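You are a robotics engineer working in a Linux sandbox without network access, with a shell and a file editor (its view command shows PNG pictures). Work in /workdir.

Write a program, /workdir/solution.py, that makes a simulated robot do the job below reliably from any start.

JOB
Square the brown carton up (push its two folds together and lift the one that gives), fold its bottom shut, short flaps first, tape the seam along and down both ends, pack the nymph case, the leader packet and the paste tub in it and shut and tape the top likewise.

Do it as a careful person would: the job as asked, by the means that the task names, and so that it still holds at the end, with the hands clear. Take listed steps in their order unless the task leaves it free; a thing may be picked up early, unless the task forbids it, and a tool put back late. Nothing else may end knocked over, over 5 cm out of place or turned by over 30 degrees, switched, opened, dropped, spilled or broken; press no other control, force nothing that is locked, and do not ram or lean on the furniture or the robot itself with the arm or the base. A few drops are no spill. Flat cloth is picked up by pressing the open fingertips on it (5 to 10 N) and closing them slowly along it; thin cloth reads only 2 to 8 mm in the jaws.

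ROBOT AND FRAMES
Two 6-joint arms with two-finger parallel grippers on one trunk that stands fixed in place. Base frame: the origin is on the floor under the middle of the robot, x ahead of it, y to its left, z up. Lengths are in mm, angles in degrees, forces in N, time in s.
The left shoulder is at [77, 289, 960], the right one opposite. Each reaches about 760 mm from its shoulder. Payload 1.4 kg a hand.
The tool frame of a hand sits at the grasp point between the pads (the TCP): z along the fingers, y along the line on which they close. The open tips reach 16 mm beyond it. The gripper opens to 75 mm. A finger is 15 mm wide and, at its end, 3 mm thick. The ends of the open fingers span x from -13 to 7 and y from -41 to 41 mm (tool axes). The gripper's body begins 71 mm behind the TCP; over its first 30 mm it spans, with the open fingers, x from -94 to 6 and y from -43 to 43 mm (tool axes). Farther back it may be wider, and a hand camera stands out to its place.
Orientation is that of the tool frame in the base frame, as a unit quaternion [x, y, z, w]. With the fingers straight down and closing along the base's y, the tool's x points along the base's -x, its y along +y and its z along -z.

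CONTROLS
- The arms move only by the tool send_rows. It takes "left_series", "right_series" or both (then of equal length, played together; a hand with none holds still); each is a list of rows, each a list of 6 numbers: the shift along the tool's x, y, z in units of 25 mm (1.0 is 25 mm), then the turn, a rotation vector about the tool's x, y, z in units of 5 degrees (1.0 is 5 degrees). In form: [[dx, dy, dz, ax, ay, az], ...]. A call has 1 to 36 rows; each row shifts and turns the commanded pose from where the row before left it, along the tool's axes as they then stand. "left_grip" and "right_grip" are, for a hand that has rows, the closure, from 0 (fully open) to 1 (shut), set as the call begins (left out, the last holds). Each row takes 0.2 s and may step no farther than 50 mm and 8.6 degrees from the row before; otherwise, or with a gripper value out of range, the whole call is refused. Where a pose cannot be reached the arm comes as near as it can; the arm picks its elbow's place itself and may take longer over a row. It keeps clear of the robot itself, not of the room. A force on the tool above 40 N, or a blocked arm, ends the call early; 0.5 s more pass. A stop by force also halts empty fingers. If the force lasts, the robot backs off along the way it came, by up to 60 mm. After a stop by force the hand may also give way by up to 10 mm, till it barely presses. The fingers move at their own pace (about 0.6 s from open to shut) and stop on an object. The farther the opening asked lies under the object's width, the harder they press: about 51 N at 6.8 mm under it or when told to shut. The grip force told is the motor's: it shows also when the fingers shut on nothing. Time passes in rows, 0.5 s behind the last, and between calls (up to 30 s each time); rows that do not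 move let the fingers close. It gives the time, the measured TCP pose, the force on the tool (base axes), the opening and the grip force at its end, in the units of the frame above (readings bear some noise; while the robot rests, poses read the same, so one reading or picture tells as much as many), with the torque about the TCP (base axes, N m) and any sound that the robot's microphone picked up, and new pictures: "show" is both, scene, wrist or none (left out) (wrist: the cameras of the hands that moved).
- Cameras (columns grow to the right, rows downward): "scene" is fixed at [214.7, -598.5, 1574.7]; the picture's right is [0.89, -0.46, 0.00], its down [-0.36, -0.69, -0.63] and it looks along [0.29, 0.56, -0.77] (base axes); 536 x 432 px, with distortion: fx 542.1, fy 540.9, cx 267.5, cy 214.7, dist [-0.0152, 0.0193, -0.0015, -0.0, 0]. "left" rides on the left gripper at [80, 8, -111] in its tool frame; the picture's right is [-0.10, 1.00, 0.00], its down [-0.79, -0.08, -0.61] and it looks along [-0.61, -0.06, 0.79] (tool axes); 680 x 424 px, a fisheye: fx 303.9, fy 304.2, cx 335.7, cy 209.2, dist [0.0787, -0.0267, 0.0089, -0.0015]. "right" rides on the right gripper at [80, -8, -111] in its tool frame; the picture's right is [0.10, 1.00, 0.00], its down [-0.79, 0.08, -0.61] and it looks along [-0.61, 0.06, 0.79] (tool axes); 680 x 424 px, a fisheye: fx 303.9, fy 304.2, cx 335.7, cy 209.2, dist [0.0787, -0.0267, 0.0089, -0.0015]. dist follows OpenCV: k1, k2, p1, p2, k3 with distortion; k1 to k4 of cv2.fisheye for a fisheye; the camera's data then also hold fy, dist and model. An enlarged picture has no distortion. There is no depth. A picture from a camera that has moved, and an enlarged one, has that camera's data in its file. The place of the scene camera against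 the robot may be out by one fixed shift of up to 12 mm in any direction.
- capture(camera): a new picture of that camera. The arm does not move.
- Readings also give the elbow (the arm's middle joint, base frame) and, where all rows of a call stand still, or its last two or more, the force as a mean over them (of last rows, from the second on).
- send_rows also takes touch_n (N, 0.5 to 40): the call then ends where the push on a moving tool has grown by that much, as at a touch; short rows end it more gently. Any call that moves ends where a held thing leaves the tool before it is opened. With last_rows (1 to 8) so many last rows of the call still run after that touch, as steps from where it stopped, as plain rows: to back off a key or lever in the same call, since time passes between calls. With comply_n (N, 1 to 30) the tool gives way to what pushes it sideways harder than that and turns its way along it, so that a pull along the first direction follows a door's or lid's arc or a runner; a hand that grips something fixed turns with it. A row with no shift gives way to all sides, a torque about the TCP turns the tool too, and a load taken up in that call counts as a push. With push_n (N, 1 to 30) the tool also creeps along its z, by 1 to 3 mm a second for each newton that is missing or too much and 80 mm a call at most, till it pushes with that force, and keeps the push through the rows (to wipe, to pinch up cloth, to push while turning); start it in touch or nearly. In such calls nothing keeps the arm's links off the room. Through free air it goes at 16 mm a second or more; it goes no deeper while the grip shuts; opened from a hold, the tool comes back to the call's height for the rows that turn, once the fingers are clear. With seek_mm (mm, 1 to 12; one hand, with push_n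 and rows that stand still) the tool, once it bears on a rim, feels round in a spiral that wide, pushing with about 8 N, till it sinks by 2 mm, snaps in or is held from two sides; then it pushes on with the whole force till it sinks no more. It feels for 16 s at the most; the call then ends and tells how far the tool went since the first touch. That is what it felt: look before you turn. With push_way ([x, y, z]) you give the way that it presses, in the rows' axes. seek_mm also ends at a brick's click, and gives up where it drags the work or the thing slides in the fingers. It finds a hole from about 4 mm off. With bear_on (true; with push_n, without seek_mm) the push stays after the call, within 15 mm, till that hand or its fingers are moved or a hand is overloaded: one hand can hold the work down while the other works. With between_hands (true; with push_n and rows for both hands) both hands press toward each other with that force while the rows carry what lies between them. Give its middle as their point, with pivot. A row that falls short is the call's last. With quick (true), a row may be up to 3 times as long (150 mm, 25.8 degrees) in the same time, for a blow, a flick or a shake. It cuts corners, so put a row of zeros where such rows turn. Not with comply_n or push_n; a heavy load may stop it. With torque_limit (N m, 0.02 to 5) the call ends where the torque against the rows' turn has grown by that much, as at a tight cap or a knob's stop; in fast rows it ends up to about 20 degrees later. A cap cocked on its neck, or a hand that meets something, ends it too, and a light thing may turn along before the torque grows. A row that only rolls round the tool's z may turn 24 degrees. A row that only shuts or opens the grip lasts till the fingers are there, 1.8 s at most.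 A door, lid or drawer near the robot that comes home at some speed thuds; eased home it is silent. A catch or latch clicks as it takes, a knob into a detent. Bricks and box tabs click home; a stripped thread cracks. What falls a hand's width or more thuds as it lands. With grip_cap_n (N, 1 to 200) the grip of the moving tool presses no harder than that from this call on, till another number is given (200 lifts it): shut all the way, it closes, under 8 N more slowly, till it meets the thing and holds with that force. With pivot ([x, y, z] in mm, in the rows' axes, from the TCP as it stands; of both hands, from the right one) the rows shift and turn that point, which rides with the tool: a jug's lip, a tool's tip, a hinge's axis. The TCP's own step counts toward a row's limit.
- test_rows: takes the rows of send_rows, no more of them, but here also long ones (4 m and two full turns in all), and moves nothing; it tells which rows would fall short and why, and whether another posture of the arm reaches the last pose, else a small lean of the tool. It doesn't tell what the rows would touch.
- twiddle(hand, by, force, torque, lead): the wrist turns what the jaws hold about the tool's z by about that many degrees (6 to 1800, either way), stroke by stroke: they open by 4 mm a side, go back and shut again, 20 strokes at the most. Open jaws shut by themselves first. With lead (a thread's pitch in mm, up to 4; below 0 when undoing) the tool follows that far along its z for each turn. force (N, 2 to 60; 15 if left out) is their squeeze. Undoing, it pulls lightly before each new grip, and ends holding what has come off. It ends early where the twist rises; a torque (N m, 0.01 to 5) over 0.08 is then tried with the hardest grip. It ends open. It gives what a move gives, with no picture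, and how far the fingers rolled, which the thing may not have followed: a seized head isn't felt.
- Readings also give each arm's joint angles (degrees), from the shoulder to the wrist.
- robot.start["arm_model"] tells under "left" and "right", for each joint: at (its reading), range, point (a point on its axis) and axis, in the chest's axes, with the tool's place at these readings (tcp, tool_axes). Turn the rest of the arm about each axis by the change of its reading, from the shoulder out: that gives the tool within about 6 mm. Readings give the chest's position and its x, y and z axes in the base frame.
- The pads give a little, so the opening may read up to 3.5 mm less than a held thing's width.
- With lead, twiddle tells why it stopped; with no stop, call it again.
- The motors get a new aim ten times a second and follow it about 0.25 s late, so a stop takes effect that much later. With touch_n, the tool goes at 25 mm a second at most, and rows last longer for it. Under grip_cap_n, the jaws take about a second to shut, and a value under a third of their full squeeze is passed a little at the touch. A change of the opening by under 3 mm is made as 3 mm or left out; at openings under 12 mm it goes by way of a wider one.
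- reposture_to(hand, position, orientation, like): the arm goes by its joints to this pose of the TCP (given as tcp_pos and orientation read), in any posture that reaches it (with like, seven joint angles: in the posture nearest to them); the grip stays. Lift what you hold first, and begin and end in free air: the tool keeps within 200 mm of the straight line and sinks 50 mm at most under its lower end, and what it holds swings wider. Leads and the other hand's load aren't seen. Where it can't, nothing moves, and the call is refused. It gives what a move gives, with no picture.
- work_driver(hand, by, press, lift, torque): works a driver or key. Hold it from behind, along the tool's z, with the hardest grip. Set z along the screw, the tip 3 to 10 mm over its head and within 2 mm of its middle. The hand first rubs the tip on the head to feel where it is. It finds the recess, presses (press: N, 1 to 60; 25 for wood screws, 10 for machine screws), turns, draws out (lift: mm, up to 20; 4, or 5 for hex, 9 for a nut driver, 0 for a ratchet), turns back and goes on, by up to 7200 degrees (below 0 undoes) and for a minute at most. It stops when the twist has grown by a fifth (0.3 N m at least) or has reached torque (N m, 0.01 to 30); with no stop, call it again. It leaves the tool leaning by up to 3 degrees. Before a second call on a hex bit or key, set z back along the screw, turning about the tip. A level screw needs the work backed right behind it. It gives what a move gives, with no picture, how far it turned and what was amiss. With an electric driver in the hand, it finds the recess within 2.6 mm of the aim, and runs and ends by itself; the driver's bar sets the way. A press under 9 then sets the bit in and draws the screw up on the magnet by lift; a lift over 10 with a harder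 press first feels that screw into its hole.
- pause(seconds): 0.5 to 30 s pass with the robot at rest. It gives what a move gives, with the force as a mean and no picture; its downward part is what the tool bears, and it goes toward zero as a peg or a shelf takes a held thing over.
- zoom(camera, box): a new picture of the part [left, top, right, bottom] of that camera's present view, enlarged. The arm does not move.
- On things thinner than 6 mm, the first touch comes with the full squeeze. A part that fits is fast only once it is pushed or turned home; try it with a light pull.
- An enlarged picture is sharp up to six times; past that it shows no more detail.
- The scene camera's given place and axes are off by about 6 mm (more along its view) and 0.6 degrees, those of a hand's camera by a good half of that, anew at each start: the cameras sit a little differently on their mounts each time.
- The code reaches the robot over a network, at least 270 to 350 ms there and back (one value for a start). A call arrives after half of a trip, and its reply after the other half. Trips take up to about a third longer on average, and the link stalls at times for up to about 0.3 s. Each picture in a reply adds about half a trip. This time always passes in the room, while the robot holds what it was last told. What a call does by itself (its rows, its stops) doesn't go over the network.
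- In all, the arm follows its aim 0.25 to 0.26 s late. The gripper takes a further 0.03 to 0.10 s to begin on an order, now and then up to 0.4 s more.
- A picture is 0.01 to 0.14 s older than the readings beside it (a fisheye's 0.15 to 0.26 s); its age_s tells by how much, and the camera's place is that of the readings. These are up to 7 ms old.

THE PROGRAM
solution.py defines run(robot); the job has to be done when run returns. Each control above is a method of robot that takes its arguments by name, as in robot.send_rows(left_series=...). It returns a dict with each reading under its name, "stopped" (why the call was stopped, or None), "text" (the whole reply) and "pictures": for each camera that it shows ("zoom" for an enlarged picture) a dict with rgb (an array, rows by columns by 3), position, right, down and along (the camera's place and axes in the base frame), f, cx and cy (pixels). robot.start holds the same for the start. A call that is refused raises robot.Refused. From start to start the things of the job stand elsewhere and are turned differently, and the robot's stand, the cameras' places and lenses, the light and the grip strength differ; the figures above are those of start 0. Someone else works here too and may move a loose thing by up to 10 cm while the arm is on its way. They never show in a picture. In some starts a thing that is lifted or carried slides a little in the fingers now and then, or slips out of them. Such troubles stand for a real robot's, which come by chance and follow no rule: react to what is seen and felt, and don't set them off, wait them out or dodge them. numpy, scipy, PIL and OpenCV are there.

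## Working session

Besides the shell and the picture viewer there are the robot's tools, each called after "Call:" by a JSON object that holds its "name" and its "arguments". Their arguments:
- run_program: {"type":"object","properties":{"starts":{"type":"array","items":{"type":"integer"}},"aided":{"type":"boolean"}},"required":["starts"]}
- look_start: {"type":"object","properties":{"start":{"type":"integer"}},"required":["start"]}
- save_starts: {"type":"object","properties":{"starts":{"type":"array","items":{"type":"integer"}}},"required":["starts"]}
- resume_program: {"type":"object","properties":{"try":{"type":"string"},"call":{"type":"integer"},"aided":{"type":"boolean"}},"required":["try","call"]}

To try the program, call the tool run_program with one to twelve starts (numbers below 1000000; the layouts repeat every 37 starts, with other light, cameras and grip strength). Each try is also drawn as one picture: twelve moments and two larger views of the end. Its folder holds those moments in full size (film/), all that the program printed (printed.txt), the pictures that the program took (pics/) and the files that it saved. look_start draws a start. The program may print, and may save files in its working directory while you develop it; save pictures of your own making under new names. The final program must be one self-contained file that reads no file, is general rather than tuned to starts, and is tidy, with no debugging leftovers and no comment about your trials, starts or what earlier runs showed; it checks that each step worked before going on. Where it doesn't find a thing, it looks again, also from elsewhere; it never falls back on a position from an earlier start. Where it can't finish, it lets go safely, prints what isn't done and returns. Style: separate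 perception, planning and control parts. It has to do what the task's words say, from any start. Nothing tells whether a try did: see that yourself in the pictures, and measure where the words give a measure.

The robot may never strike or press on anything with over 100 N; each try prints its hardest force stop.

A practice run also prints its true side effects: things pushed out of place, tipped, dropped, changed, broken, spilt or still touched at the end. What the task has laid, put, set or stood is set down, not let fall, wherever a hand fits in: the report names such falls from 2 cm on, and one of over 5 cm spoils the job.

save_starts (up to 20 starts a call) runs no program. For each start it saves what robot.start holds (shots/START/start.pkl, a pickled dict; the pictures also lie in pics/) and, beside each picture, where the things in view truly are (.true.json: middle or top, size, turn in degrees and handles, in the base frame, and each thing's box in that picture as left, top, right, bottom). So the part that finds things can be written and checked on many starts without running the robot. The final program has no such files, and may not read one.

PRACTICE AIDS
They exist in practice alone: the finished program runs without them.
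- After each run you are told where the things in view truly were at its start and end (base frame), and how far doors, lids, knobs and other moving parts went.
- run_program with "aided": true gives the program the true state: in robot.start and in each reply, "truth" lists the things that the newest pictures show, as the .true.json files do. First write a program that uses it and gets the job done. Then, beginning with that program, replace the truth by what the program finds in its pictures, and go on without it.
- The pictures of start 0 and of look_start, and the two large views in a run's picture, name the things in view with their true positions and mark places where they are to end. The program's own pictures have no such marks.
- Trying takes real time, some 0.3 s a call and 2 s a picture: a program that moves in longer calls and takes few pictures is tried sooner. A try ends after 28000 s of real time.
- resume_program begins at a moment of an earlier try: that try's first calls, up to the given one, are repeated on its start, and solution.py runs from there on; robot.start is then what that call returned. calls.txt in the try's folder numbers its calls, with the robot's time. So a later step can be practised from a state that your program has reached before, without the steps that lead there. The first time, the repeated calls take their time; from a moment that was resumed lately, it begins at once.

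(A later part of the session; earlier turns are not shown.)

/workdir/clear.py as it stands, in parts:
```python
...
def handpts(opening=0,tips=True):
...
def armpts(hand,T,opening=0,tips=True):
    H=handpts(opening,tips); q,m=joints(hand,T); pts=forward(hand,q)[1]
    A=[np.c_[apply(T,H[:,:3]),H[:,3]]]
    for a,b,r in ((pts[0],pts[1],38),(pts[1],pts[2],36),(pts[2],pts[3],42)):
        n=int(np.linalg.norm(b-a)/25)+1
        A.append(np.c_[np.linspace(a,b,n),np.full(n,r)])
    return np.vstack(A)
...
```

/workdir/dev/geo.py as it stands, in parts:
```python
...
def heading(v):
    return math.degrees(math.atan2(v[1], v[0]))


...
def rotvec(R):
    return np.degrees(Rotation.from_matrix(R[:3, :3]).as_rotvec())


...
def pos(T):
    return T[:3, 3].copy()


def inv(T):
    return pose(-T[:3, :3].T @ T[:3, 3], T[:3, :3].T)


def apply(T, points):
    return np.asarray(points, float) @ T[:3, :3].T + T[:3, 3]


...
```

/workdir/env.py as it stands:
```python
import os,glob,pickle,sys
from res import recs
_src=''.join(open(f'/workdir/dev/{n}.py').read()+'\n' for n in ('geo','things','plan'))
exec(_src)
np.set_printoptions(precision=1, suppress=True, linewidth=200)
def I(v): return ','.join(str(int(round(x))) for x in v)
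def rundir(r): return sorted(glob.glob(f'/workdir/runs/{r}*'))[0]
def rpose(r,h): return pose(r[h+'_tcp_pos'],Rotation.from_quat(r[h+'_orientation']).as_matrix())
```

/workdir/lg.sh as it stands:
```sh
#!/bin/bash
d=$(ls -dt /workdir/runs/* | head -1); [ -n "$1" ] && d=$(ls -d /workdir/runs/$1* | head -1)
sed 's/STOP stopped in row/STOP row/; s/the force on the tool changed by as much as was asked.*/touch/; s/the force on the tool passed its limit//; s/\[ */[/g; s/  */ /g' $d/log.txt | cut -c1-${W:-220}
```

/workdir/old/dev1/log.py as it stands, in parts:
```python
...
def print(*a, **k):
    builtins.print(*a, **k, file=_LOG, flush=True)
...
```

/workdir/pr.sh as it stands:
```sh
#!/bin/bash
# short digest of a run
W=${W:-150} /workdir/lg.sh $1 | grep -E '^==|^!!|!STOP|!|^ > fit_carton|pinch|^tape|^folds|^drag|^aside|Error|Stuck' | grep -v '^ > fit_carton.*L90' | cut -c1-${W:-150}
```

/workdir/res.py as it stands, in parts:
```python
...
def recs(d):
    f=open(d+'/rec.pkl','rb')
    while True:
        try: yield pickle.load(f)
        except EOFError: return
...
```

Call:
{"name": "run_program", "arguments": {"starts": [0,3,18,17], "aided": true}}

```text
start 0: the program ran to its end; ended at 545 s after 237 calls; force stops 0; side effects: swap carton front bottom is still touched; swap gun is still touched; swap carton back bottom is still touched; picture: runs/077_start0/film.png
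truly, at the start (base frame, mm): nymph case middle [622.0, -329.0, 743.0], turned -147.0 degrees; brown carton inside top [495.0, 80.0, 803.0], turned -90.0 degrees; leader packet middle [481.0, -345.0, 744.0], turned 33.0 degrees; paste tub middle [418.0, -247.0, 746.0], turned 153.0 degrees; brown carton left bottom flap middle [458.0, 110.0, 738.0], turned to 0.0 degrees (shut 90.0, open 0.0); brown carton front bottom flap middle [454.0, 80.0, 732.0], turned to 0.0 degrees (shut 90.0, open 0.0); brown carton back bottom flap middle [454.0, -60.0, 741.0], turned to 0.0 degrees (shut 90.0, open 0.0); brown carton left wall middle [535.0, 110.0, 738.0], turned to 2.0 degrees (shut 90.0, open 0.0); brown carton right bottom flap middle [458.0, -90.0, 734.0], turned to -0.0 degrees (shut 90.0, open 0.0); brown carton back wall middle [535.0, -60.0, 741.0], turned to 178.0 degrees (shut 90.0, open 0.0); brown carton left top flap middle [612.0, 110.0, 738.0], turned to 0.0 degrees (shut 90.0, open 0.0); brown carton right wall middle [535.0, -90.0, 734.0], turned to 2.0 degrees (shut 90.0, open 0.0); brown carton front top flap middle [616.0, 80.0, 732.0], turned to 0.0 degrees (shut 90.0, open 0.0); red tape gun middle [554.0, 315.0, 759.0], turned 0.0 degrees; brown carton back top flap middle [616.0, -60.0, 741.0], turned to 0.0 degrees (shut 90.0, open 0.0); scrap tray middle [560.0, -455.0, 741.0], turned -87.0 degrees
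truly, at the end (base frame, mm): brown carton middle [404.0, 1.0, 846.0], turned -146.0 degrees; nymph case middle [521.0, -322.0, 743.0], turned -147.0 degrees; brown carton inside top [444.0, -59.0, 886.0], turned -146.0 degrees; leader packet middle [453.0, -420.0, 744.0], turned -64.0 degrees; paste tub middle [440.0, -539.0, 746.0], turned 117.0 degrees; brown carton left bottom flap middle [501.0, -22.0, 884.0], turned to 96.4 degrees (shut 90.0, open 0.0); brown carton front bottom flap middle [424.0, -29.0, 892.0], turned to 90.5 degrees (shut 90.0, open 0.0); brown carton back bottom flap middle [467.0, -87.0, 894.0], turned to 86.0 degrees (shut 90.0, open 0.0); red tape gun middle [293.0, -95.0, 1075.0], turned 150.0 degrees; brown carton left wall middle [530.0, -1.0, 846.0], turned to 91.0 degrees (shut 90.0, open 0.0); brown carton right bottom flap middle [390.0, -94.0, 886.0], turned to 93.0 degrees (shut 90.0, open 0.0); brown carton back wall middle [487.0, -117.0, 846.0], turned to 89.0 degrees (shut 90.0, open 0.0); brown carton right wall middle [361.0, -115.0, 846.0], turned to 91.0 degrees (shut 90.0, open 0.0); brown carton back top flap middle [484.0, -112.0, 765.0], turned to 8.1 degrees (shut 90.0, open 0.0); brown carton right top flap middle [361.0, -114.0, 769.0], turned to 0.0 degrees (shut 90.0, open 0.0); carton leaflet middle [799.0, 10.0, 863.0], turned -90.0 degrees
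truly, parts that move: brown carton left bottom flap turns from 90 (shut) to 0 (open) degrees: 0 at the start, 0 to 159.6 on the way, 96.4 at the end; brown carton front bottom flap turns from 90 (shut) to 0 (open) degrees: 0 at the start, -4.5 to 90.5 on the way, 90.5 at the end; brown carton back bottom flap turns from 90 (shut) to 0 (open) degrees: 0 at the start, -20.8 to 89.2 on the way, 86 at the end; brown carton left wall turns from 90 (shut) to 0 (open) degrees: 2 at the start, 2 to 135 on the way, 91 at the end; brown carton right bottom flap turns from 90 (shut) to 0 (open) degrees: -0 at the start, -0 to 155.5 on the way, 93 at the end; brown carton back wall turns from 90 (shut) to 0 (open) degrees: 178 at the start, 45 to 178 on the way, 89 at the end; brown carton left top flap turns from 90 (shut) to 0 (open) degrees: 0 at the start, 0 to 2.2 on the way, 0.8 at the end; brown carton right wall turns from 90 (shut) to 0 (open) degrees: 2 at the start, 2 to 135 on the way, 91 at the end
failed shut and tape the bottom

start 3: the program ran to its end; ended at 997 s after 478 calls; force stops 1, the hardest at 45 N; side effects: none; picture: runs/077_start3/film.png
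truly, at the start (base frame, mm): brown carton middle [372.0, 325.0, 732.0], turned -79.0 degrees; nymph case middle [582.0, -89.0, 743.0], turned 87.0 degrees; brown carton inside top [333.0, 317.0, 803.0], turned -79.0 degrees; leader packet middle [324.0, -5.0, 744.0], turned 12.0 degrees; paste tub middle [255.0, -86.0, 746.0], turned -126.0 degrees; brown carton back bottom flap middle [320.0, 172.0, 741.0], turned to 0.0 degrees (shut 90.0, open 0.0); brown carton left bottom flap middle [290.0, 339.0, 738.0], turned to 0.0 degrees (shut 90.0, open 0.0); brown carton front bottom flap middle [292.0, 309.0, 732.0], turned to 0.0 degrees (shut 90.0, open 0.0); brown carton back wall middle [399.0, 187.0, 741.0], turned to 178.0 degrees (shut 90.0, open 0.0); brown carton left wall middle [366.0, 354.0, 738.0], turned to 2.0 degrees (shut 90.0, open 0.0); brown carton left top flap middle [442.0, 369.0, 738.0], turned to 0.0 degrees (shut 90.0, open 0.0); brown carton front top flap middle [452.0, 341.0, 732.0], turned to 0.0 degrees (shut 90.0, open 0.0); brown carton back top flap middle [479.0, 203.0, 741.0], turned to 0.0 degrees (shut 90.0, open 0.0); scrap tray middle [410.0, -255.0, 741.0], turned -87.0 degrees; red tape gun middle [422.0, 532.0, 759.0], turned 2.0 degrees; carton leaflet middle [631.0, 235.0, 863.0], turned -92.0 degrees
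truly, at the end (base frame, mm): brown carton middle [295.0, 153.0, 777.0], turned 28.0 degrees; leader packet middle [328.0, 77.0, 774.0], turned 115.0 degrees; paste tub middle [312.0, 140.0, 782.0], turned -155.0 degrees; brown carton front top flap middle [294.0, 154.0, 859.0], turned to -1.3 degrees (shut 90.0, open 0.0); brown carton back top flap middle [365.0, 27.0, 859.0], turned to -1.4 degrees (shut 90.0, open 0.0); brown carton left top flap middle [270.0, 60.0, 823.0], turned to 84.1 degrees (shut 90.0, open 0.0); brown carton left wall middle [239.0, 43.0, 777.0], turned to 88.6 degrees (shut 90.0, open 0.0); brown carton back wall middle [364.0, 28.0, 777.0], turned to 91.4 degrees (shut 90.0, open 0.0); brown carton right top flap middle [389.0, 121.0, 821.0], turned to 87.7 degrees (shut 90.0, open 0.0); brown carton front bottom flap middle [311.0, 122.0, 732.0], turned to 90.0 degrees (shut 90.0, open 0.0); brown carton right wall middle [420.0, 138.0, 777.0], turned to 88.6 degrees (shut 90.0, open 0.0); brown carton right bottom flap middle [388.0, 121.0, 735.0], turned to 89.7 degrees (shut 90.0, open 0.0); red tape gun middle [410.0, 420.0, 759.0], turned -65.0 degrees; scrap tray middle [410.0, -255.0, 741.0], turned -87.0 degrees; carton leaflet middle [631.0, 217.0, 863.0], turned -90.0 degrees
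truly, parts that move: brown carton back bottom flap turns from 90 (shut) to 0 (open) degrees: 0 at the start, -13.3 to 90.4 on the way, 90 at the end; brown carton left bottom flap turns from 90 (shut) to 0 (open) degrees: 0 at the start, 0 to 157.1 on the way, 92 at the end; brown carton front bottom flap turns from 90 (shut) to 0 (open) degrees: 0 at the start, -9.4 to 90.4 on the way, 90 at the end; brown carton back wall turns from 90 (shut) to 0 (open) degrees: 178 at the start, 45 to 178 on the way, 91.4 at the end; brown carton left wall turns from 90 (shut) to 0 (open) degrees: 2 at the start, 2 to 135 on the way, 88.6 at the end; brown carton left top flap turns from 90 (shut) to 0 (open) degrees: 0 at the start, 0 to 145.8 on the way, 84.1 at the end; brown carton front top flap turns from 90 (shut) to 0 (open) degrees: 0 at the start, -11.1 to 6.8 on the way, -1.3 at the end; brown carton back top flap turns from 90 (shut) to 0 (open) degrees: 0 at the start, -12.6 to 9.6 on the way, -1.4 at the end
failed shut and tape the top

start 18: the program ran to its end; ended at 724 s after 330 calls; force stops 0; side effects: swap carton front bottom is still touched; swap gun is still touched; picture: runs/077_start18/film.png
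truly, at the start (base frame, mm): brown carton middle [380.0, 105.0, 732.0], turned -86.0 degrees; nymph case middle [532.0, -246.0, 743.0], turned -132.0 degrees; brown carton inside top [340.0, 103.0, 803.0], turned -86.0 degrees; leader packet middle [309.0, -317.0, 744.0], turned -77.0 degrees; paste tub middle [360.0, -214.0, 746.0], turned 132.0 degrees; brown carton left bottom flap middle [300.0, 130.0, 738.0], turned to 0.0 degrees (shut 90.0, open 0.0); brown carton front bottom flap middle [298.0, 100.0, 732.0], turned to 0.0 degrees (shut 90.0, open 0.0); brown carton left wall middle [378.0, 135.0, 738.0], turned to 2.0 degrees (shut 90.0, open 0.0); brown carton left top flap middle [455.0, 140.0, 738.0], turned to 0.0 degrees (shut 90.0, open 0.0); brown carton back bottom flap middle [308.0, -40.0, 741.0], turned to 0.0 degrees (shut 90.0, open 0.0); brown carton front top flap middle [461.0, 111.0, 732.0], turned to 0.0 degrees (shut 90.0, open 0.0); brown carton back wall middle [389.0, -34.0, 741.0], turned to 178.0 degrees (shut 90.0, open 0.0); brown carton back top flap middle [470.0, -29.0, 741.0], turned to 0.0 degrees (shut 90.0, open 0.0); red tape gun middle [536.0, 331.0, 759.0], turned 4.0 degrees; carton leaflet middle [699.0, 10.0, 863.0], turned -90.0 degrees; scrap tray middle [460.0, -455.0, 741.0], turned -87.0 degrees
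truly, at the end (base frame, mm): brown carton middle [299.0, 87.0, 846.0], turned -132.0 degrees; nymph case middle [532.0, -246.0, 743.0], turned -132.0 degrees; brown carton inside top [352.0, 39.0, 886.0], turned -132.0 degrees; leader packet middle [309.0, -317.0, 744.0], turned -77.0 degrees; brown carton front bottom flap middle [325.0, 63.0, 892.0], turned to 90.6 degrees (shut 90.0, open 0.0); brown carton left bottom flap middle [396.0, 88.0, 885.0], turned to 95.8 degrees (shut 90.0, open 0.0); brown carton back bottom flap middle [378.0, 14.0, 892.0], turned to 90.0 degrees (shut 90.0, open 0.0); red tape gun middle [243.0, -57.0, 1070.0], turned -39.0 degrees; brown carton left wall middle [419.0, 115.0, 846.0], turned to 89.3 degrees (shut 90.0, open 0.0); brown carton right bottom flap middle [308.0, -11.0, 886.0], turned to 93.7 degrees (shut 90.0, open 0.0); brown carton back wall middle [405.0, -10.0, 846.0], turned to 90.7 degrees (shut 90.0, open 0.0); brown carton right wall middle [284.0, -38.0, 846.0], turned to 89.3 degrees (shut 90.0, open 0.0); brown carton front top flap middle [299.0, 86.0, 765.0], turned to 1.3 degrees (shut 90.0, open 0.0); brown carton left top flap middle [419.0, 115.0, 769.0], turned to 0.0 degrees (shut 90.0, open 0.0); carton leaflet middle [699.0, 10.0, 863.0], turned -90.0 degrees
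truly, parts that move: brown carton left bottom flap turns from 90 (shut) to 0 (open) degrees: 0 at the start, 0 to 158.7 on the way, 95.8 at the end; brown carton front bottom flap turns from 90 (shut) to 0 (open) degrees: 0 at the start, -7 to 90.7 on the way, 90.6 at the end; brown carton left wall turns from 90 (shut) to 0 (open) degrees: 2 at the start, 2 to 135 on the way, 89.3 at the end; brown carton left top flap turns from 90 (shut) to 0 (open) degrees: 0 at the start, 0 to 2.6 on the way, 0 at the end; brown carton back bottom flap turns from 90 (shut) to 0 (open) degrees: 0 at the start, -15.5 to 90.7 on the way, 90 at the end; brown carton front top flap turns from 90 (shut) to 0 (open) degrees: 0 at the start, -1.3 to 7 on the way, 1.3 at the end; brown carton back wall turns from 90 (shut) to 0 (open) degrees: 178 at the start, 45 to 178 on the way, 90.7 at the end; brown carton back top flap turns from 90 (shut) to 0 (open) degrees: 0 at the start, -1 to 9.1 on the way, 1.6 at the end
failed shut and tape the bottom

start 17: the program ran to its end; ended at 528 s after 227 calls; force stops 0; side effects: swap carton front bottom is still touched; swap gun is still touched; swap carton back bottom is still touched; picture: runs/077_start17/film.png
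truly, at the start (base frame, mm): brown carton middle [389.0, 40.0, 732.0], turned 87.0 degrees; nymph case middle [508.0, -248.0, 743.0], turned -73.0 degrees; brown carton inside top [428.0, 38.0, 803.0], turned 87.0 degrees; leader packet middle [371.0, -201.0, 744.0], turned 71.0 degrees; paste tub middle [310.0, -293.0, 746.0], turned -174.0 degrees; brown carton left top flap middle [310.0, 14.0, 738.0], turned to 0.0 degrees (shut 90.0, open 0.0); brown carton front top flap middle [308.0, 44.0, 732.0], turned to 0.0 degrees (shut 90.0, open 0.0); brown carton back top flap middle [315.0, 184.0, 741.0], turned to 0.0 degrees (shut 90.0, open 0.0); brown carton left wall middle [387.0, 10.0, 738.0], turned to 2.0 degrees (shut 90.0, open 0.0); brown carton right top flap middle [320.0, 214.0, 734.0], turned to -0.0 degrees (shut 90.0, open 0.0); brown carton back wall middle [396.0, 180.0, 741.0], turned to 178.0 degrees (shut 90.0, open 0.0); brown carton right wall middle [398.0, 210.0, 734.0], turned to 2.0 degrees (shut 90.0, open 0.0); brown carton left bottom flap middle [465.0, 6.0, 738.0], turned to 0.0 degrees (shut 90.0, open 0.0); brown carton front bottom flap middle [470.0, 36.0, 732.0], turned to 0.0 degrees (shut 90.0, open 0.0); brown carton back bottom flap middle [477.0, 175.0, 741.0], turned to 0.0 degrees (shut 90.0, open 0.0); scrap tray middle [460.0, -405.0, 741.0], turned -87.0 degrees
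truly, at the end (base frame, mm): brown carton middle [311.0, 59.0, 846.0], turned -138.0 degrees; nymph case middle [508.0, -248.0, 743.0], turned -73.0 degrees; brown carton inside top [359.0, 6.0, 886.0], turned -138.0 degrees; leader packet middle [361.0, -487.0, 744.0], turned -32.0 degrees; paste tub middle [310.0, -293.0, 746.0], turned -174.0 degrees; brown carton front bottom flap middle [335.0, 33.0, 892.0], turned to 90.4 degrees (shut 90.0, open 0.0); brown carton left bottom flap middle [410.0, 51.0, 885.0], turned to 94.1 degrees (shut 90.0, open 0.0); brown carton back bottom flap middle [387.0, -18.0, 895.0], turned to 84.6 degrees (shut 90.0, open 0.0); red tape gun middle [220.0, -79.0, 1073.0], turned -142.0 degrees; brown carton left wall middle [436.0, 76.0, 846.0], turned to 91.6 degrees (shut 90.0, open 0.0); brown carton right bottom flap middle [311.0, -37.0, 886.0], turned to 92.2 degrees (shut 90.0, open 0.0); brown carton back wall middle [411.0, -44.0, 846.0], turned to 88.4 degrees (shut 90.0, open 0.0); brown carton right wall middle [286.0, -61.0, 846.0], turned to 91.6 degrees (shut 90.0, open 0.0); brown carton left top flap middle [435.0, 76.0, 769.0], turned to 1.0 degrees (shut 90.0, open 0.0); brown carton front top flap middle [311.0, 59.0, 765.0], turned to 0.6 degrees (shut 90.0, open 0.0); carton leaflet middle [672.0, 61.0, 863.0], turned -87.0 degrees
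truly, parts that move: brown carton left top flap turns from 90 (shut) to 0 (open) degrees: 0 at the start, -0.4 to 2.2 on the way, 1 at the end; brown carton front top flap turns from 90 (shut) to 0 (open) degrees: 0 at the start, -0.2 to 2.5 on the way, 0.6 at the end; brown carton back top flap turns from 90 (shut) to 0 (open) degrees: 0 at the start, -0.4 to 9.8 on the way, 9.2 at the end; brown carton left wall turns from 90 (shut) to 0 (open) degrees: 2 at the start, 2 to 135 on the way, 91.6 at the end; brown carton right top flap turns from 90 (shut) to 0 (open) degrees: -0 at the start, -1.1 to 0.1 on the way, 0.1 at the end; brown carton back wall turns from 90 (shut) to 0 (open) degrees: 178 at the start, 45 to 178 on the way, 88.4 at the end; brown carton right wall turns from 90 (shut) to 0 (open) degrees: 2 at the start, 2 to 135 on the way, 91.6 at the end; brown carton left bottom flap turns from 90 (shut) to 0 (open) degrees: 0 at the start, 0 to 155.7 on the way, 94.1 at the end
failed shut and tape the bottom
```

```bash
cd /workdir; for s in 0 17; do echo "--- $s"; W=170 ./lg.sh 077_start$s | tail -16; done; echo; W=170 ./pr.sh 077_start18 | tail -22
```

```text
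--- 0
#543 tape l 282,-32,1164 d-7,12,-22 r5,3,-1 F-2,1,-7 w22 m55 
#545 to l 308,-97,1141 d-6,13,-23 r6,2,0 F-2,3,-6 w22 m61 !left hand ouarm can: row 6 (row 6: the arm would meet the other arm; short by 10.0 mm and 0.0 degrees) 
!! py", line 1448, in close_end
 whole = self.tape_seam()
 File "solution.py", line 1435, in tape_seam
 whole = gun.tape()
 File "solution.py", line 1135, in tape
 self.to(C, -132, 78, 84, step=15)
 ~~~~~~~^^^^^^^^^^^^^^^^^^^^^^^^^^
 File "solution.py", line 1108, in to
 self.check(self.rig.go('left', taping_pose(C, aim[:3], aim[3], push), step=step, turn=4))
 ~~~~~~~~~~^^^^^^^^^^^^^^^^^^^^^^^^^^^^^^^^^^^^^^^^^^^^^^^^^^^^^^^^^^^^^^^^^^^^^^^^^^^^^^^
 File "solution.py", line 1059, in check
 raise Stuck('the tape gun was stopped')
<run_path>.Stuck: the tape gun was stopped

--- 17
#526 tape l 192,9,1160 d-11,13,-21 r7,1,-2 F0,1,-7 w22 m47 
#528 to l 242,-65,1132 d-6,16,-23 r7,0,0 F-1,2,-6 w22 m50 !left hand ou arm can: row 7 (row 7: the arm would meet the other arm; short by 3.0 mm and 0.0 degrees) 
!! py", line 1448, in close_end
 whole = self.tape_seam()
 File "solution.py", line 1435, in tape_seam
 whole = gun.tape()
 File "solution.py", line 1135, in tape
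 self.to(C, -132, 78, 84, step=15)
 ~~~~~~~^^^^^^^^^^^^^^^^^^^^^^^^^^
 File "solution.py", line 1108, in to
 self.check(self.rig.go('left', taping_pose(C, aim[:3], aim[3], push), step=step, turn=4))
 ~~~~~~~~~~^^^^^^^^^^^^^^^^^^^^^^^^^^^^^^^^^^^^^^^^^^^^^^^^^^^^^^^^^^^^^^^^^^^^^^^^^^^^^^^
 File "solution.py", line 1059, in check
 raise Stuck('the tape gun was stopped')
<run_path>.Stuck: the tape gun was stopped


 > fit_carton 353,56,846 yaw41 sh3 S96,91 L-1,-2
 > fit_carton 358,51,846 yaw41 sh2 S96,91 L-2,50
 > fit_carton 350,37,846 yaw42 sh1 S96,91 L46,50
 > fit_carton 354,32,846 yaw42 sh1 S96,91 L89,82
 > fit_carton 350,40,846 yaw42 sh1 S96,95 L91,91
tape rip | ripripripripripsnap, riprip | ripripripsnap 55
 > fit_carton 348,38,846 yaw45 sh1 S96,94 L91,91
 > fit_carton 348,38,846 yaw45 sh1 S96,94 L91,91
#590 to l 242,-55,1123 d-3,11,-27 r7,0,1 F-1,2,-6 w22 m46 !left hand ou arm can: row 8 (row 8: the arm would meet the other arm; short by 4.0 mm and 0.0 degrees) 
 > fit_carton 348,38,846 yaw45 sh1 S96,94 L91,90
 > fit_carton 354,40,846 yaw46 sh1 S96,94 L91,90
 > fit_carton 354,40,846 yaw46 sh1 S96,94 L91,90
 > fit_carton 354,40,846 yaw46 sh1 S96,94 L91,90
 > fit_carton 354,40,846 yaw46 sh1 S96,94 L91,90
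 > fit_carton 353,41,846 yaw46 sh1 S96,94 L91,90
tape | ripripripripripripriprip, riprip | ripripsnap 55
 > fit_carton 352,38,846 yaw49 sh1 S96,94 L91,90
 > fit_carton 352,38,846 yaw48 sh1 S96,94 L91,90
#723 to l 244,-44,1134 d1,10,-21 r7,0,1 F-1,1,-3 w22 m48 !left hand ouarm can: row 7 (row 7: the arm would meet the other arm; short by 12.0 mm and 0.0 degrees) 
!! py", line 1448, in close_end
 raise Stuck('the tape gun was stopped')
<run_path>.Stuck: the tape gun was stopped
```

```bash
cd /workdir; W=170 ./pr.sh 077_start3 | tail -42
```

```text
drag nymph case 582,-89,743 -93,-37,0 31
aside nymph case 487,-128,743 yaw86 298,-223,743 yaw63 26
== 1 square the carton up
folds 333 332
folds 333 297
 > fit_carton 377,96,804 yaw84 sh-2 S0,0 L1,0
== 2 stand it bottom up
pinch 3.3
 > fit_carton 358,87,846 yaw53 sh18 S0,0 L1,1
== 3 lay the tape gun ready
== 4 shut and tape the bottom
 > fit_carton 354,105,846 yaw40 sh3 S40,0 L-2,1
 > fit_carton 367,113,846 yaw39 sh4 S40,32 L-1,-2
 > fit_carton 368,113,846 yaw37 sh3 S96,90 L-1,-1
pinch 2.6
 > fit_carton 336,70,846 yaw40 sh3 S95,90 L-1,-1
 > fit_carton 329,72,846 yaw38 sh2 S95,90 L-2,50
 > fit_carton 318,62,846 yaw40 sh1 S95,90 L46,50
 > fit_carton 323,54,846 yaw40 sh1 S95,89 L86,81
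tape riprip | ripripripriprip, riprip | ripripripsnap 55
== 5 turn the carton over
 > fit_carton 472,70,833 yaw93 sh-1 S0,1 L0,0
pinch 2.6
 > fit_carton 362,58,777 yaw39 sh-1 S-1,1 L1,0
== 6 pack the items
 > fit_carton 354,62,777 yaw35 sh-1 S-1,1 L-2,-2
 > fit_carton 351,68,777 yaw33 sh-1 S-1,1 L0,-1
#834 stow r 336,-118,938 d1,3,-9 r1,-1,0 F-1,-1,-1 w21 m19 !STOP row 16 (right hand): the held thing left the tool; the commanded pose is now the measured one thud
 > fit_carton 350,70,777 yaw34 sh-1 S-1,1 L-1,-1
 > fit_carton 324,91,777 yaw24 sh-1 S-1,1 L-1,-2
== 7 shut and tape the top
#944 fold_shorts l 389,126,803 d-2,0,-7 r-1,2,0 F-5,1,4 w0 m63 r 252,72,809 d-1,18,-3 r4,-3,0 F11,1,17 w0 m64 !right hand ocan: row 36 (row 36: the arm would meet the rob
 > fit_carton 326,92,777 yaw24 sh-1 S77,73 L-1,-1
#960 fold_shorts l 395,126,799 d0,-1,-9 r-1,2,1 F-3,0,3 w0 m61 r 248,69,809 d-8,14,-5 r3,-3,0 F11,-3,17 w0 m63 !right hand ocan: row 21 (row 21: the arm would meet the ro
 > fit_carton 330,92,777 yaw25 sh-1 S84,80 L-1,-1
#976 fold_shorts l 398,127,798 d1,-1,-11 r-1,2,1 F-6,0,2 w0 m59 r 245,68,810 d-17,12,-8 r3,-4,-1 F14,1,21 w0 m63 !right hand ocan: row 18 (row 18: the arm would meet the 
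 > fit_carton 328,90,777 yaw28 sh-1 S88,84 L-1,-1
#991 fold_shorts l 383,125,817 d-13,-8,18 r0,3,4 F0,-1,-1 w0 m60 r 240,62,835 d30,12,21 r-2,-11,-1 F0,0,6 w10 m65 !STOP row 13 (right hand): at 45 N (the readings are fro
 > fit_carton 330,90,777 yaw28 sh-1 S88,84 L-1,-1
!! Traceback (most recent call last):
 raise Stuck('the short flaps do not stay down')
<run_path>.Stuck: the short flaps do not stay down
```

```bash
cd /workdir; W=170 ./lg.sh 077_start3 | sed -n '/== 6/,/== 7/p' | cut -c1-130
```

```text
== 6 pack the items
#752 splay l 289,76,942 d-4,-1,1 r-1,1,-1 F0,1,1 w0 m42 r 364,-18,938 d0,-1,-3 r0,-1,0 F-3,-2,-1 w0 m40 
#754 splay l 289,76,928 d-4,-1,2 r-1,1,0 F0,0,2 w0 m42 r 364,-18,925 d-1,-2,-1 r0,0,0 F1,-1,1 w0 m43 
#755 splay l 294,75,927 d1,-2,1 r-1,0,0 F0,0,2 w0 m43 r 364,-16,923 d0,0,-2 r0,0,0 F-2,-1,1 w0 m43 
#756 splay l 293,76,888 d1,-1,1 r-1,0,0 F0,0,1 w0 m41 r 364,-16,888 d0,1,1 r0,0,0 F-1,1,2 w0 m51 
#758 splay l 286,90,896 d14,-12,9 r-4,-3,2 F3,-4,1 w0 m35 r 381,-30,890 d-3,11,3 r3,1,-1 F-5,3,-1 w0 m48 
#760 splay l 294,78,893 d5,-4,2 r-2,-1,0 F-2,1,0 w0 m41 r 369,-17,890 d1,4,-1 r1,0,1 F4,1,0 w0 m50 
#761 splay l 297,76,954 d8,-5,3 r-2,-2,0 F1,0,-1 w0 m43 r 374,-11,949 d7,10,-2 r2,-2,0 F1,0,-1 w0 m37 
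#765 watch l 291,196,1003 d12,-1,0 r-1,-1,2 F-1,0,-1 w75 m27 r 284,-75,1003 d5,6,0 r2,0,-1 F1,2,0 w75 m35 
 > fit_carton 354,62,777 yaw35 sh-1 S-1,1 L-2,-2
#769 stow l 298,379,1037 d18,-1,2 r-1,-2,-1 F-2,0,-2 w75 m9 
#771 watch r 256,-233,931 d7,5,4 r1,-1,1 F2,0,1 w75 m29 
 > find_item nymph case 296,-221,743 yaw63
#774 pick r 284,-245,820 d0,0,4 r1,1,-1 F0,0,1 w75 m41 
#775 pick r 285,-245,806 d1,0,5 r1,1,0 F0,0,1 w75 m39 
#776 pick r 285,-244,800 d1,1,-1 r0,0,0 F1,0,0 w75 m39 
 > find_item nymph case 296,-221,743 yaw63
#778 pick r 281,-245,779 d-3,0,1 r0,0,0 F1,0,1 w75 m37 
#779 pick r 286,-244,776 d2,1,-2 r0,0,0 F-2,-1,1 w75 m38 
#780 pick r 286,-246,754 d2,-1,-2 r0,0,0 F0,0,1 w75 m37 
#782 pick r 288,-246,754 d5,0,-2 r0,-1,0 F0,0,1 w56 m37 
#784 pick r 292,-243,797 d8,2,-4 r1,-2,0 F0,0,-2 w56 m39 
#786 stow r 344,-121,938 d10,7,-4 r1,-2,1 F-1,-2,-1 w56 m21 
#790 stow r 345,83,936 d3,5,-7 r0,-1,2 F-3,-3,-2 w56 m14 
#791 stow r 343,79,939 d2,1,-4 r0,0,-1 F-1,0,-2 w56 m11 
#793 stow r 337,82,893 d-1,-3,0 r-1,0,-2 F0,0,1 w56 m11 
#795 stow r 332,84,838 d-2,-7,0 r-1,1,-2 F0,0,1 w56 m10 
#796 stow r 334,91,836 d0,0,-2 r0,0,-1 F-3,-3,-1 w56 m12 
#797 stow r 335,92,837 d1,1,-1 r0,0,0 F-2,-2,-1 w56 m13 
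#801 stow r 333,92,778 d-1,1,-1 r1,0,0 F0,-2,3 w56 m13 touch 
#802 stow r 335,92,779 d1,2,0 r1,0,0 F-3,-3,0 w66 m13 
#805 stow r 346,86,938 d5,8,-5 r1,0,0 F0,0,0 w66 m12 
#809 watch l 278,204,1004 d7,3,2 r0,-1,1 F2,0,2 w75 m26 r 273,-75,1004 d2,3,1 r0,1,-1 F1,1,1 w75 m34 
 > fit_carton 351,68,777 yaw33 sh-1 S-1,1 L0,-1
#812 stow l 298,379,1037 d18,-1,2 r-1,-3,-1 F-1,0,-2 w75 m9 
#816 watch r 272,-339,934 d10,5,6 r1,-1,1 F1,0,0 w75 m28 
 > find_item leader packet 313,-353,744 yaw30
#819 pick r 311,-353,826 d3,3,8 r1,0,0 F0,0,1 w75 m48 
#820 pick r 312,-354,812 d4,2,9 r1,1,0 F0,0,0 w75 m47 
#822 pick r 308,-356,803 d0,0,0 r0,0,0 F0,-1,1 w75 m45 
 > find_item leader packet 313,-353,744 yaw30
#823 pick r 305,-356,780 d-3,0,0 r0,1,0 F0,0,0 w75 m44 
#824 pick r 312,-356,779 d4,0,-1 r0,-1,0 F-2,0,0 w75 m44 
#826 pick r 312,-356,758 d4,0,0 r0,-1,0 F-1,0,1 w75 m43 
#828 pick r 312,-356,757 d4,0,-1 r0,-1,0 F2,1,2 w51 m43 
#829 pick r 317,-356,800 d9,0,-4 r0,-2,1 F0,-1,-2 w51 m45 
#834 stow r 336,-118,938 d1,3,-9 r1,-1,0 F-1,-1,-1 w21 m19 !STOP row 16 (right hand): the held thing left the tool; the commanded 
#838 stow r 362,54,937 d0,4,-6 r1,-1,-2 F-2,-4,0 w0 m9 
#839 stow r 363,52,942 d2,2,-1 r0,-1,0 F-3,-4,-1 w0 m4 
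#842 stow l 296,379,1038 d16,-1,3 r-1,-2,-1 F0,0,-1 w75 m9 
#846 watch r 259,-345,926 d-2,-2,-2 r-1,1,2 F2,0,0 w75 m28 
 > find_item leader packet 346,-118,744 yaw27
#849 pick r 337,-122,816 d-3,-1,-2 r-1,0,1 F-3,-1,0 w75 m42 
#850 pick r 338,-121,802 d-3,0,0 r-1,1,1 F-1,-1,2 w75 m45 
#851 pick r 342,-122,800 d1,-1,-3 r0,0,0 F1,1,0 w75 m46 
 > find_item leader packet 346,-118,744 yaw27
#853 pick r 340,-123,779 d-1,-2,-1 r0,0,0 F0,0,1 w75 m50 
#854 pick r 344,-119,778 d3,1,-2 r0,-1,0 F-2,-1,1 w75 m50 
#856 pick r 344,-120,758 d3,1,0 r0,0,0 F0,0,2 w75 m54 
#858 pick r 345,-119,756 d4,2,-2 r0,-1,0 F0,-1,1 w51 m54 
#859 pick r 347,-118,797 d6,3,-6 r0,-1,0 F1,-1,-2 w51 m46 
#862 stow r 338,-118,936 d7,4,-7 r0,-1,0 F0,0,-2 w51 m18 
#866 stow r 365,54,942 d3,4,-1 r1,-1,-1 F-2,-4,-2 w51 m5 
#867 stow r 363,51,941 d2,1,-2 r0,0,1 F0,0,0 w51 m4 
#868 stow r 365,42,895 d-1,-3,2 r-1,0,1 F0,-1,0 w51 m11 
#870 stow r 360,42,843 d-9,3,5 r1,2,1 F0,1,15 w51 m23 
#871 stow r 360,42,841 d-10,3,3 r2,3,1 F-2,1,22 w51 m24 
#872 stow r 360,42,839 d-9,3,1 r1,3,1 F-4,-1,28 w51 m25 
#874 stow r 356,46,840 d-13,7,2 r3,4,1 F0,-1,8 w51 m25 touch 
#875 stow r 357,50,839 d-12,10,1 r4,4,0 F1,0,10 w61 m25 
#877 stow r 367,47,936 d5,-4,-7 r1,4,0 F0,0,-1 w62 m7 
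#881 watch l 273,209,1006 d5,2,3 r0,-1,0 F1,-1,1 w75 m25 r 280,-85,1004 d13,-14,1 r-1,4,1 F1,2,2 w75 m36 
 > fit_carton 350,70,777 yaw34 sh-1 S-1,1 L-1,-1
#885 stow l 299,380,1037 d19,0,2 r-1,-3,-2 F-1,-1,-2 w75 m9 
#889 watch r 244,-459,916 d10,-6,-17 r0,3,1 F0,0,1 w75 m36 
 > find_item paste tub 284,-491,746 yaw154
#892 pick r 272,-487,801 d-12,4,-21 r1,4,1 F-1,2,1 w75 m53 
#893 pick r 270,-486,786 d-14,5,-21 r1,4,1 F0,1,1 w75 m56 
#894 pick r 284,-495,797 d0,-4,-10 r-1,0,0 F0,-1,0 w75 m55 
 > find_item paste tub 284,-491,746 yaw154
#896 pick r 279,-491,779 d-5,0,-5 r0,1,0 F1,0,1 w75 m57 
#897 pick r 283,-494,779 d-1,-3,-5 r-1,0,0 F2,-1,0 w75 m57 
#898 pick r 279,-492,762 d-5,-1,0 r0,0,0 F0,0,1 w75 m56 
#901 pick r 280,-492,760 d-4,-1,-2 r0,-1,0 F-2,1,3 w45 m56 
#902 pick r 287,-497,800 d3,-6,-7 r0,-1,0 F1,-1,-1 w45 m55 
#908 stow r 352,-133,953 d22,-13,10 r0,-1,0 F0,0,-2 w45 m22 
#912 stow r 354,79,969 d19,-12,26 r0,-1,0 F-4,-4,-3 w45 m7 
#913 stow r 331,84,945 d-4,-7,2 r-2,1,0 F3,3,1 w45 m10 
#914 stow r 321,97,903 d-9,-2,10 r-1,0,0 F0,0,1 w45 m8 
#916 stow r 308,107,849 d-17,2,11 r-1,1,0 F0,-1,1 w45 m7 
#917 stow r 322,108,836 d-3,3,-2 r0,0,-1 F0,1,1 w44 m9 
#918 stow r 324,107,835 d-1,1,-3 r0,0,0 F0,3,1 w44 m10 
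#920 stow r 322,108,828 d-3,3,-3 r1,0,0 F-2,-3,-1 w44 m10 touch 
#921 stow r 323,107,828 d-3,2,-3 r1,0,0 F0,0,0 w55 m10 
#924 stow r 350,87,932 d15,-4,-11 r1,0,0 F0,0,-1 w55 m13 
#928 watch l 271,212,1006 d5,3,4 r0,-2,0 F1,0,1 w75 m25 r 289,-82,994 d22,-12,-9 r0,1,-2 F0,2,0 w75 m41 
 > fit_carton 324,91,777 yaw24 sh-1 S-1,1 L-1,-2
== 7 shut and tape the top
```

```bash
cd /workdir; W=170 ./lg.sh 077_start18 | sed -n '/L46,50/,/^tape/p' | cut -c1-130
```

```text
 > fit_carton 350,37,846 yaw42 sh1 S96,91 L46,50
#419 watch l 368,358,949 d2,-5,-1 r-1,0,-1 F-1,0,0 w75 m33 
 > find_gun 466,221,759 yaw-69
#423 hold_longs l 235,252,1104 d8,5,1 r0,-1,1 F-1,1,2 w75 m8 r 359,96,997 d2,2,4 r1,-2,1 F-3,-2,0 w0 m29 
#424 hold_longs r 358,96,978 d1,1,4 r0,0,0 F0,0,0 w0 m34 
#426 hold_longs r 358,96,972 d1,2,-2 r0,0,0 F3,2,0 w0 m34 
#429 hold_longs r 367,79,904 d-1,19,23 r7,1,0 F-2,2,10 w0 m38 
 > fit_carton 354,32,846 yaw42 sh1 S96,91 L89,82
#436 take l 430,407,847 d3,-8,1 r-1,-1,-1 F-1,-1,1 w75 m32 
#437 take l 429,407,817 d2,-8,1 r-2,0,0 F-1,0,0 w75 m32 
#438 take l 430,414,814 d4,-1,-2 r0,-1,0 F1,0,0 w75 m32 
 > find_gun 466,221,759 yaw-69
#440 take l 428,414,796 d1,-1,0 r0,0,0 F0,-1,1 w75 m32 
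#441 take l 430,416,755 d3,2,-1 r0,0,0 F0,0,2 w75 m32 
#442 take l 432,417,754 d5,2,-2 r0,-1,0 F-1,0,1 w22 m32 
#446 carry l 432,420,900 d0,11,-13 r3,1,0 F0,0,-6 w22 m26 
#453 carry l 285,180,1166 d2,10,-13 r0,3,2 F0,0,-3 w22 m36 
#455 tape l 192,36,1161 d-3,12,-20 r6,0,-1 F0,1,-3 w22 m44 
#458 to l 245,-58,1123 d-4,13,-26 r7,0,1 F-1,2,-5 w22 m47 
#459 to l 261,-53,1114 d-3,12,-22 r6,0,1 F-1,0,-3 w22 m43 
 > fit_carton 354,32,846 yaw42 sh1 S96,91 L90,84
 guess -127,-2,70
 > find_roller -108,7,63
#461 to l 248,-75,1093 d-5,11,-23 r7,0,0 F1,0,-2 w22 m42 
#463 to l 254,-69,1048 d-3,15,-25 r7,0,0 F-1,0,-3 w22 m34 
#465 to l 265,-65,1050 d-16,0,-16 r1,5,-2 F-4,-3,-2 w22 m33 
#466 to l 266,-64,1083 d-13,0,-13 r0,4,-3 F-3,-3,-6 w22 m37 
#468 to l 260,-60,1097 d-14,-1,-14 r0,3,-3 F-2,-2,-5 w22 m38 rip
#469 to l 252,-60,1104 d-5,7,-15 r3,0,0 F0,-1,-5 w22 m41 
#471 to l 240,-70,1121 d-6,9,-16 r4,0,0 F0,2,-5 w22 m45 
#472 to l 243,-71,1120 d-5,10,-16 r4,1,0 F0,3,-7 w22 m46 
#473 to l 246,-70,1112 d-5,10,-18 r5,1,0 F0,0,-3 w22 m45 
#475 to l 248,-70,1100 d-1,7,13 r-1,-3,0 F0,0,5 w22 m44 rip
 > fit_carton 356,33,846 yaw42 sh1 S96,91 L90,90
 guess -86,8,53
 > find_roller -87,6,59
#477 to l 260,-65,1094 d-2,3,18 r-2,-3,0 F-1,1,5 w22 m43 rip
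 > fit_carton 356,33,846 yaw42 sh1 S96,91 L90,90
 guess -60,3,57
 > find_roller -62,2,59
#479 to l 283,-47,1096 d2,5,21 r-1,-5,1 F0,-2,6 w22 m41 rip
 > fit_carton 356,33,846 yaw42 sh1 S96,91 L90,90
 guess -36,0,60
 > find_roller -37,1,59
#482 to l 303,-32,1098 d2,4,21 r-1,-5,1 F0,0,5 w22 m41 rip
#483 leave_seam r 380,80,922 d3,4,-3 r0,-1,-1 F0,0,-2 w0 m38 
#485 leave_seam r 456,3,932 d6,8,1 r1,-1,-1 F-4,-1,0 w0 m22 
#488 to l 360,18,1108 d2,3,22 r-2,-6,1 F-2,1,3 w22 m39 rip
#491 to l 426,82,1100 d1,-1,24 r-4,-4,0 F-2,0,7 w22 m40 
#494 to l 471,139,1073 d-1,-2,20 r-5,2,1 F-1,-1,10 w22 m43 
#496 steady r 367,-8,933 d1,3,1 r1,0,1 F4,1,-1 w0 m27 
#498 steady r 368,-19,906 d-1,8,13 r3,1,0 F-1,-3,10 w0 m30 
 > fit_carton 351,39,846 yaw42 sh1 S96,94 L90,91
 guess 66,-5,61
 > find_roller 56,-20,60
#502 to l 502,192,1042 d-3,-3,8 r-6,8,0 F-2,-2,10 w22 m33 snap, rip
 > fit_carton 350,40,846 yaw42 sh1 S96,95 L91,91
 guess 82,6,56
 > find_roller 81,4,58
#503 to l 510,197,1044 d-5,-4,5 r-6,7,0 F-3,-1,7 w22 m32 rip
#504 to l 513,197,1048 d-7,-3,5 r-6,7,-1 F-2,0,7 w22 m32 
#506 to l 533,211,1039 d5,4,-9 r3,-3,1 F-3,-2,-4 w22 m28 
#507 to l 536,211,1024 d3,4,-9 r2,-1,1 F0,0,-1 w22 m28 
#509 to l 527,200,1025 d14,10,-8 r5,-7,3 F6,4,-5 w22 m26 rip
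#510 to l 524,195,1008 d12,10,-4 r4,-6,3 F2,3,-2 w22 m27 rip
#512 to l 524,193,984 d13,10,-4 r4,-6,3 F2,4,-3 w22 m28 rip
#514 to l 510,179,999 d14,11,-5 r4,-7,4 F5,3,-6 w22 m31 
#515 to l 489,162,1020 d18,15,0 r4,-7,5 F6,5,-4 w22 m35 snap
tape rip | ripripripripripsnap, riprip | ripripripsnap 55
```

```bash
cd /workdir; cat > a.py <<'E'
from env import *
import clear as CL
nH=len(CL.handpts())
def near(Tl,Tr):
    A=CL.armpts('left',Tl,22); B=CL.armpts('right',Tr,0)
    D=np.linalg.norm(A[:,None,:3]-B[None,:,:3],axis=2)-A[:,None,3]-B[None,:,3]; i,j=np.unravel_index(D.argmin(),D.shape)
    nm=lambda k,T,P: ('hand '+I(apply(inv(T),P[k,:3]))) if k<nH else f'arm{k-nH}/{len(P)-nH}'
    return f'{D.min():.0f} L:{nm(i,Tl,A)} R:{nm(j,Tr,B)}'
for run in ('077_start0','077_start17','077_start18','077_start3','071','074'):
    print(run); n=0
    for r in recs(rundir(run)):
        if r[0]=='call' and r[1]=='fit_carton' and r[4]: C=r[4][0]
        if r[0]=='move' and r[3] in('to','tape'):
            n+=1
            if n<=3 or any('out of reach' in k for k in r[2]):
                x=r[2]; print(' ',round(x['clock']),I(pos(C)),round(heading(C[:3,0])),'sent',near(r[1]['left'],r[1]['right']),'| read',near(rpose(x,'left'),rpose(x,'right')),'!' if any('out of reach' in k for k in x) else '','trimL',I(pos(r[5]['left'])) if len(r)>5 else '',I(rotvec(r[5]['left'])) if len(r)>5 else '')
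E
python3 a.py; for s in 3; do W=170 ./lg.sh 077_start$s | grep -A1 guess | grep -v '^--' | paste - - ; done;  W=170 ./lg.sh 074 | grep -A1 guess | grep -v '^--' | paste - - 
```

```text
077_start0
  543 446,-58,846 34 sent 136 L:hand 6,-14,16 R:arm13/25 | read 128 L:hand 6,-14,16 R:arm13/25  trimL 2,5,6 1,-1,2
  545 446,-58,846 34 sent 65 L:hand 6,-14,16 R:arm13/25 | read 56 L:hand 6,-14,16 R:arm14/25 ! trimL 2,5,6 1,-1,2
077_start17
  526 361,7,846 43 sent 141 L:hand 6,-14,16 R:arm13/25 | read 137 L:hand 6,-14,16 R:arm14/25  trimL -7,8,10 1,-2,2
  528 361,7,846 43 sent 48 L:hand 6,-14,16 R:arm14/25 | read 45 L:hand -10,-14,16 R:arm14/25 ! trimL -7,8,10 1,-2,2
077_start18
  455 354,32,846 42 sent 141 L:hand 6,-14,16 R:arm14/25 | read 145 L:hand 6,-14,16 R:arm15/25  trimL 2,4,0 1,-1,2
  458 354,32,846 42 sent 29 L:hand 6,-14,16 R:arm14/25 | read 36 L:hand -10,-14,16 R:arm15/25  trimL 2,4,0 1,-1,2
  459 354,32,846 42 sent 24 L:hand 6,-14,16 R:arm15/25 | read 31 L:hand -10,-14,16 R:arm15/25  trimL 2,4,0 1,-1,2
  590 348,38,846 45 sent 33 L:hand 6,-14,16 R:arm14/25 | read 38 L:hand -10,-14,16 R:arm14/25 ! trimL 1,2,-1 0,-1,2
  723 352,38,846 48 sent 47 L:hand 6,-14,16 R:arm14/25 | read 46 L:hand 6,-14,16 R:arm14/25 ! trimL 1,4,1 1,-2,2
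077_start3
  592 323,54,846 40 sent 154 L:hand 6,-14,16 R:arm15/25 | read 151 L:hand 6,14,16 R:hand 82,0,-113  trimL 3,1,3 1,-1,2
  594 323,54,846 40 sent 43 L:hand 6,-14,16 R:arm15/25 | read 56 L:hand -10,-14,16 R:arm15/25  trimL 3,1,3 1,-1,2
  595 323,54,846 40 sent 35 L:hand 6,-11,16 R:arm16/25 | read 45 L:hand -10,-11,16 R:arm16/25  trimL 3,1,3 1,-1,2
071
  485 377,39,846 36 sent 314 L:arm3/25 R:hand 82,0,-113 | read 312 L:arm4/25 R:hand 82,0,-113  trimL 2,3,2 1,0,0
  492 377,39,846 36 sent 176 L:hand 6,-14,16 R:hand 82,0,-113 | read 146 L:hand 6,-14,16 R:hand 82,0,-113  trimL 2,3,2 1,0,0
  495 377,39,846 36 sent 157 L:hand 6,-14,16 R:arm14/25 | read 151 L:hand 6,-14,16 R:arm15/25  trimL 2,3,2 1,0,0
074
  931 368,31,778 37 sent 317 L:arm1/25 R:hand 82,0,-113 | read 316 L:arm2/25 R:hand 82,0,-113  trimL -18,5,-9 1,2,2
  938 368,31,778 37 sent 170 L:hand 6,-14,16 R:hand 82,0,-113 | read 148 L:hand 6,-14,16 R:hand 82,0,-113  trimL -18,5,-9 1,2,2
  941 368,31,778 37 sent 156 L:hand 6,-14,16 R:arm14/25 | read 156 L:hand 6,14,16 R:hand 82,0,-113  trimL -18,5,-9 1,2,2
 guess -137,0,65	 > find_roller -110,6,53
 guess -88,8,52	 > find_roller -92,11,59
 guess -51,6,56	 > find_roller -51,9,60
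 guess -27,0,60	 > find_roller -29,2,59
 guess 58,-2,55	 > find_roller 40,-17,60
 guess 80,6,52	 > find_roller 78,0,59
 guess -129,-1,65	 > find_roller -140,-4,65
 guess -101,-1,56	 > find_roller -104,-4,59
 guess -74,-1,60	 > find_roller -57,-2,60
 guess -28,5,60	 > find_roller -39,3,60
 guess 67,-12,58	 > find_roller 66,4,60
 guess 79,0,59	 > find_roller 76,5,59
```

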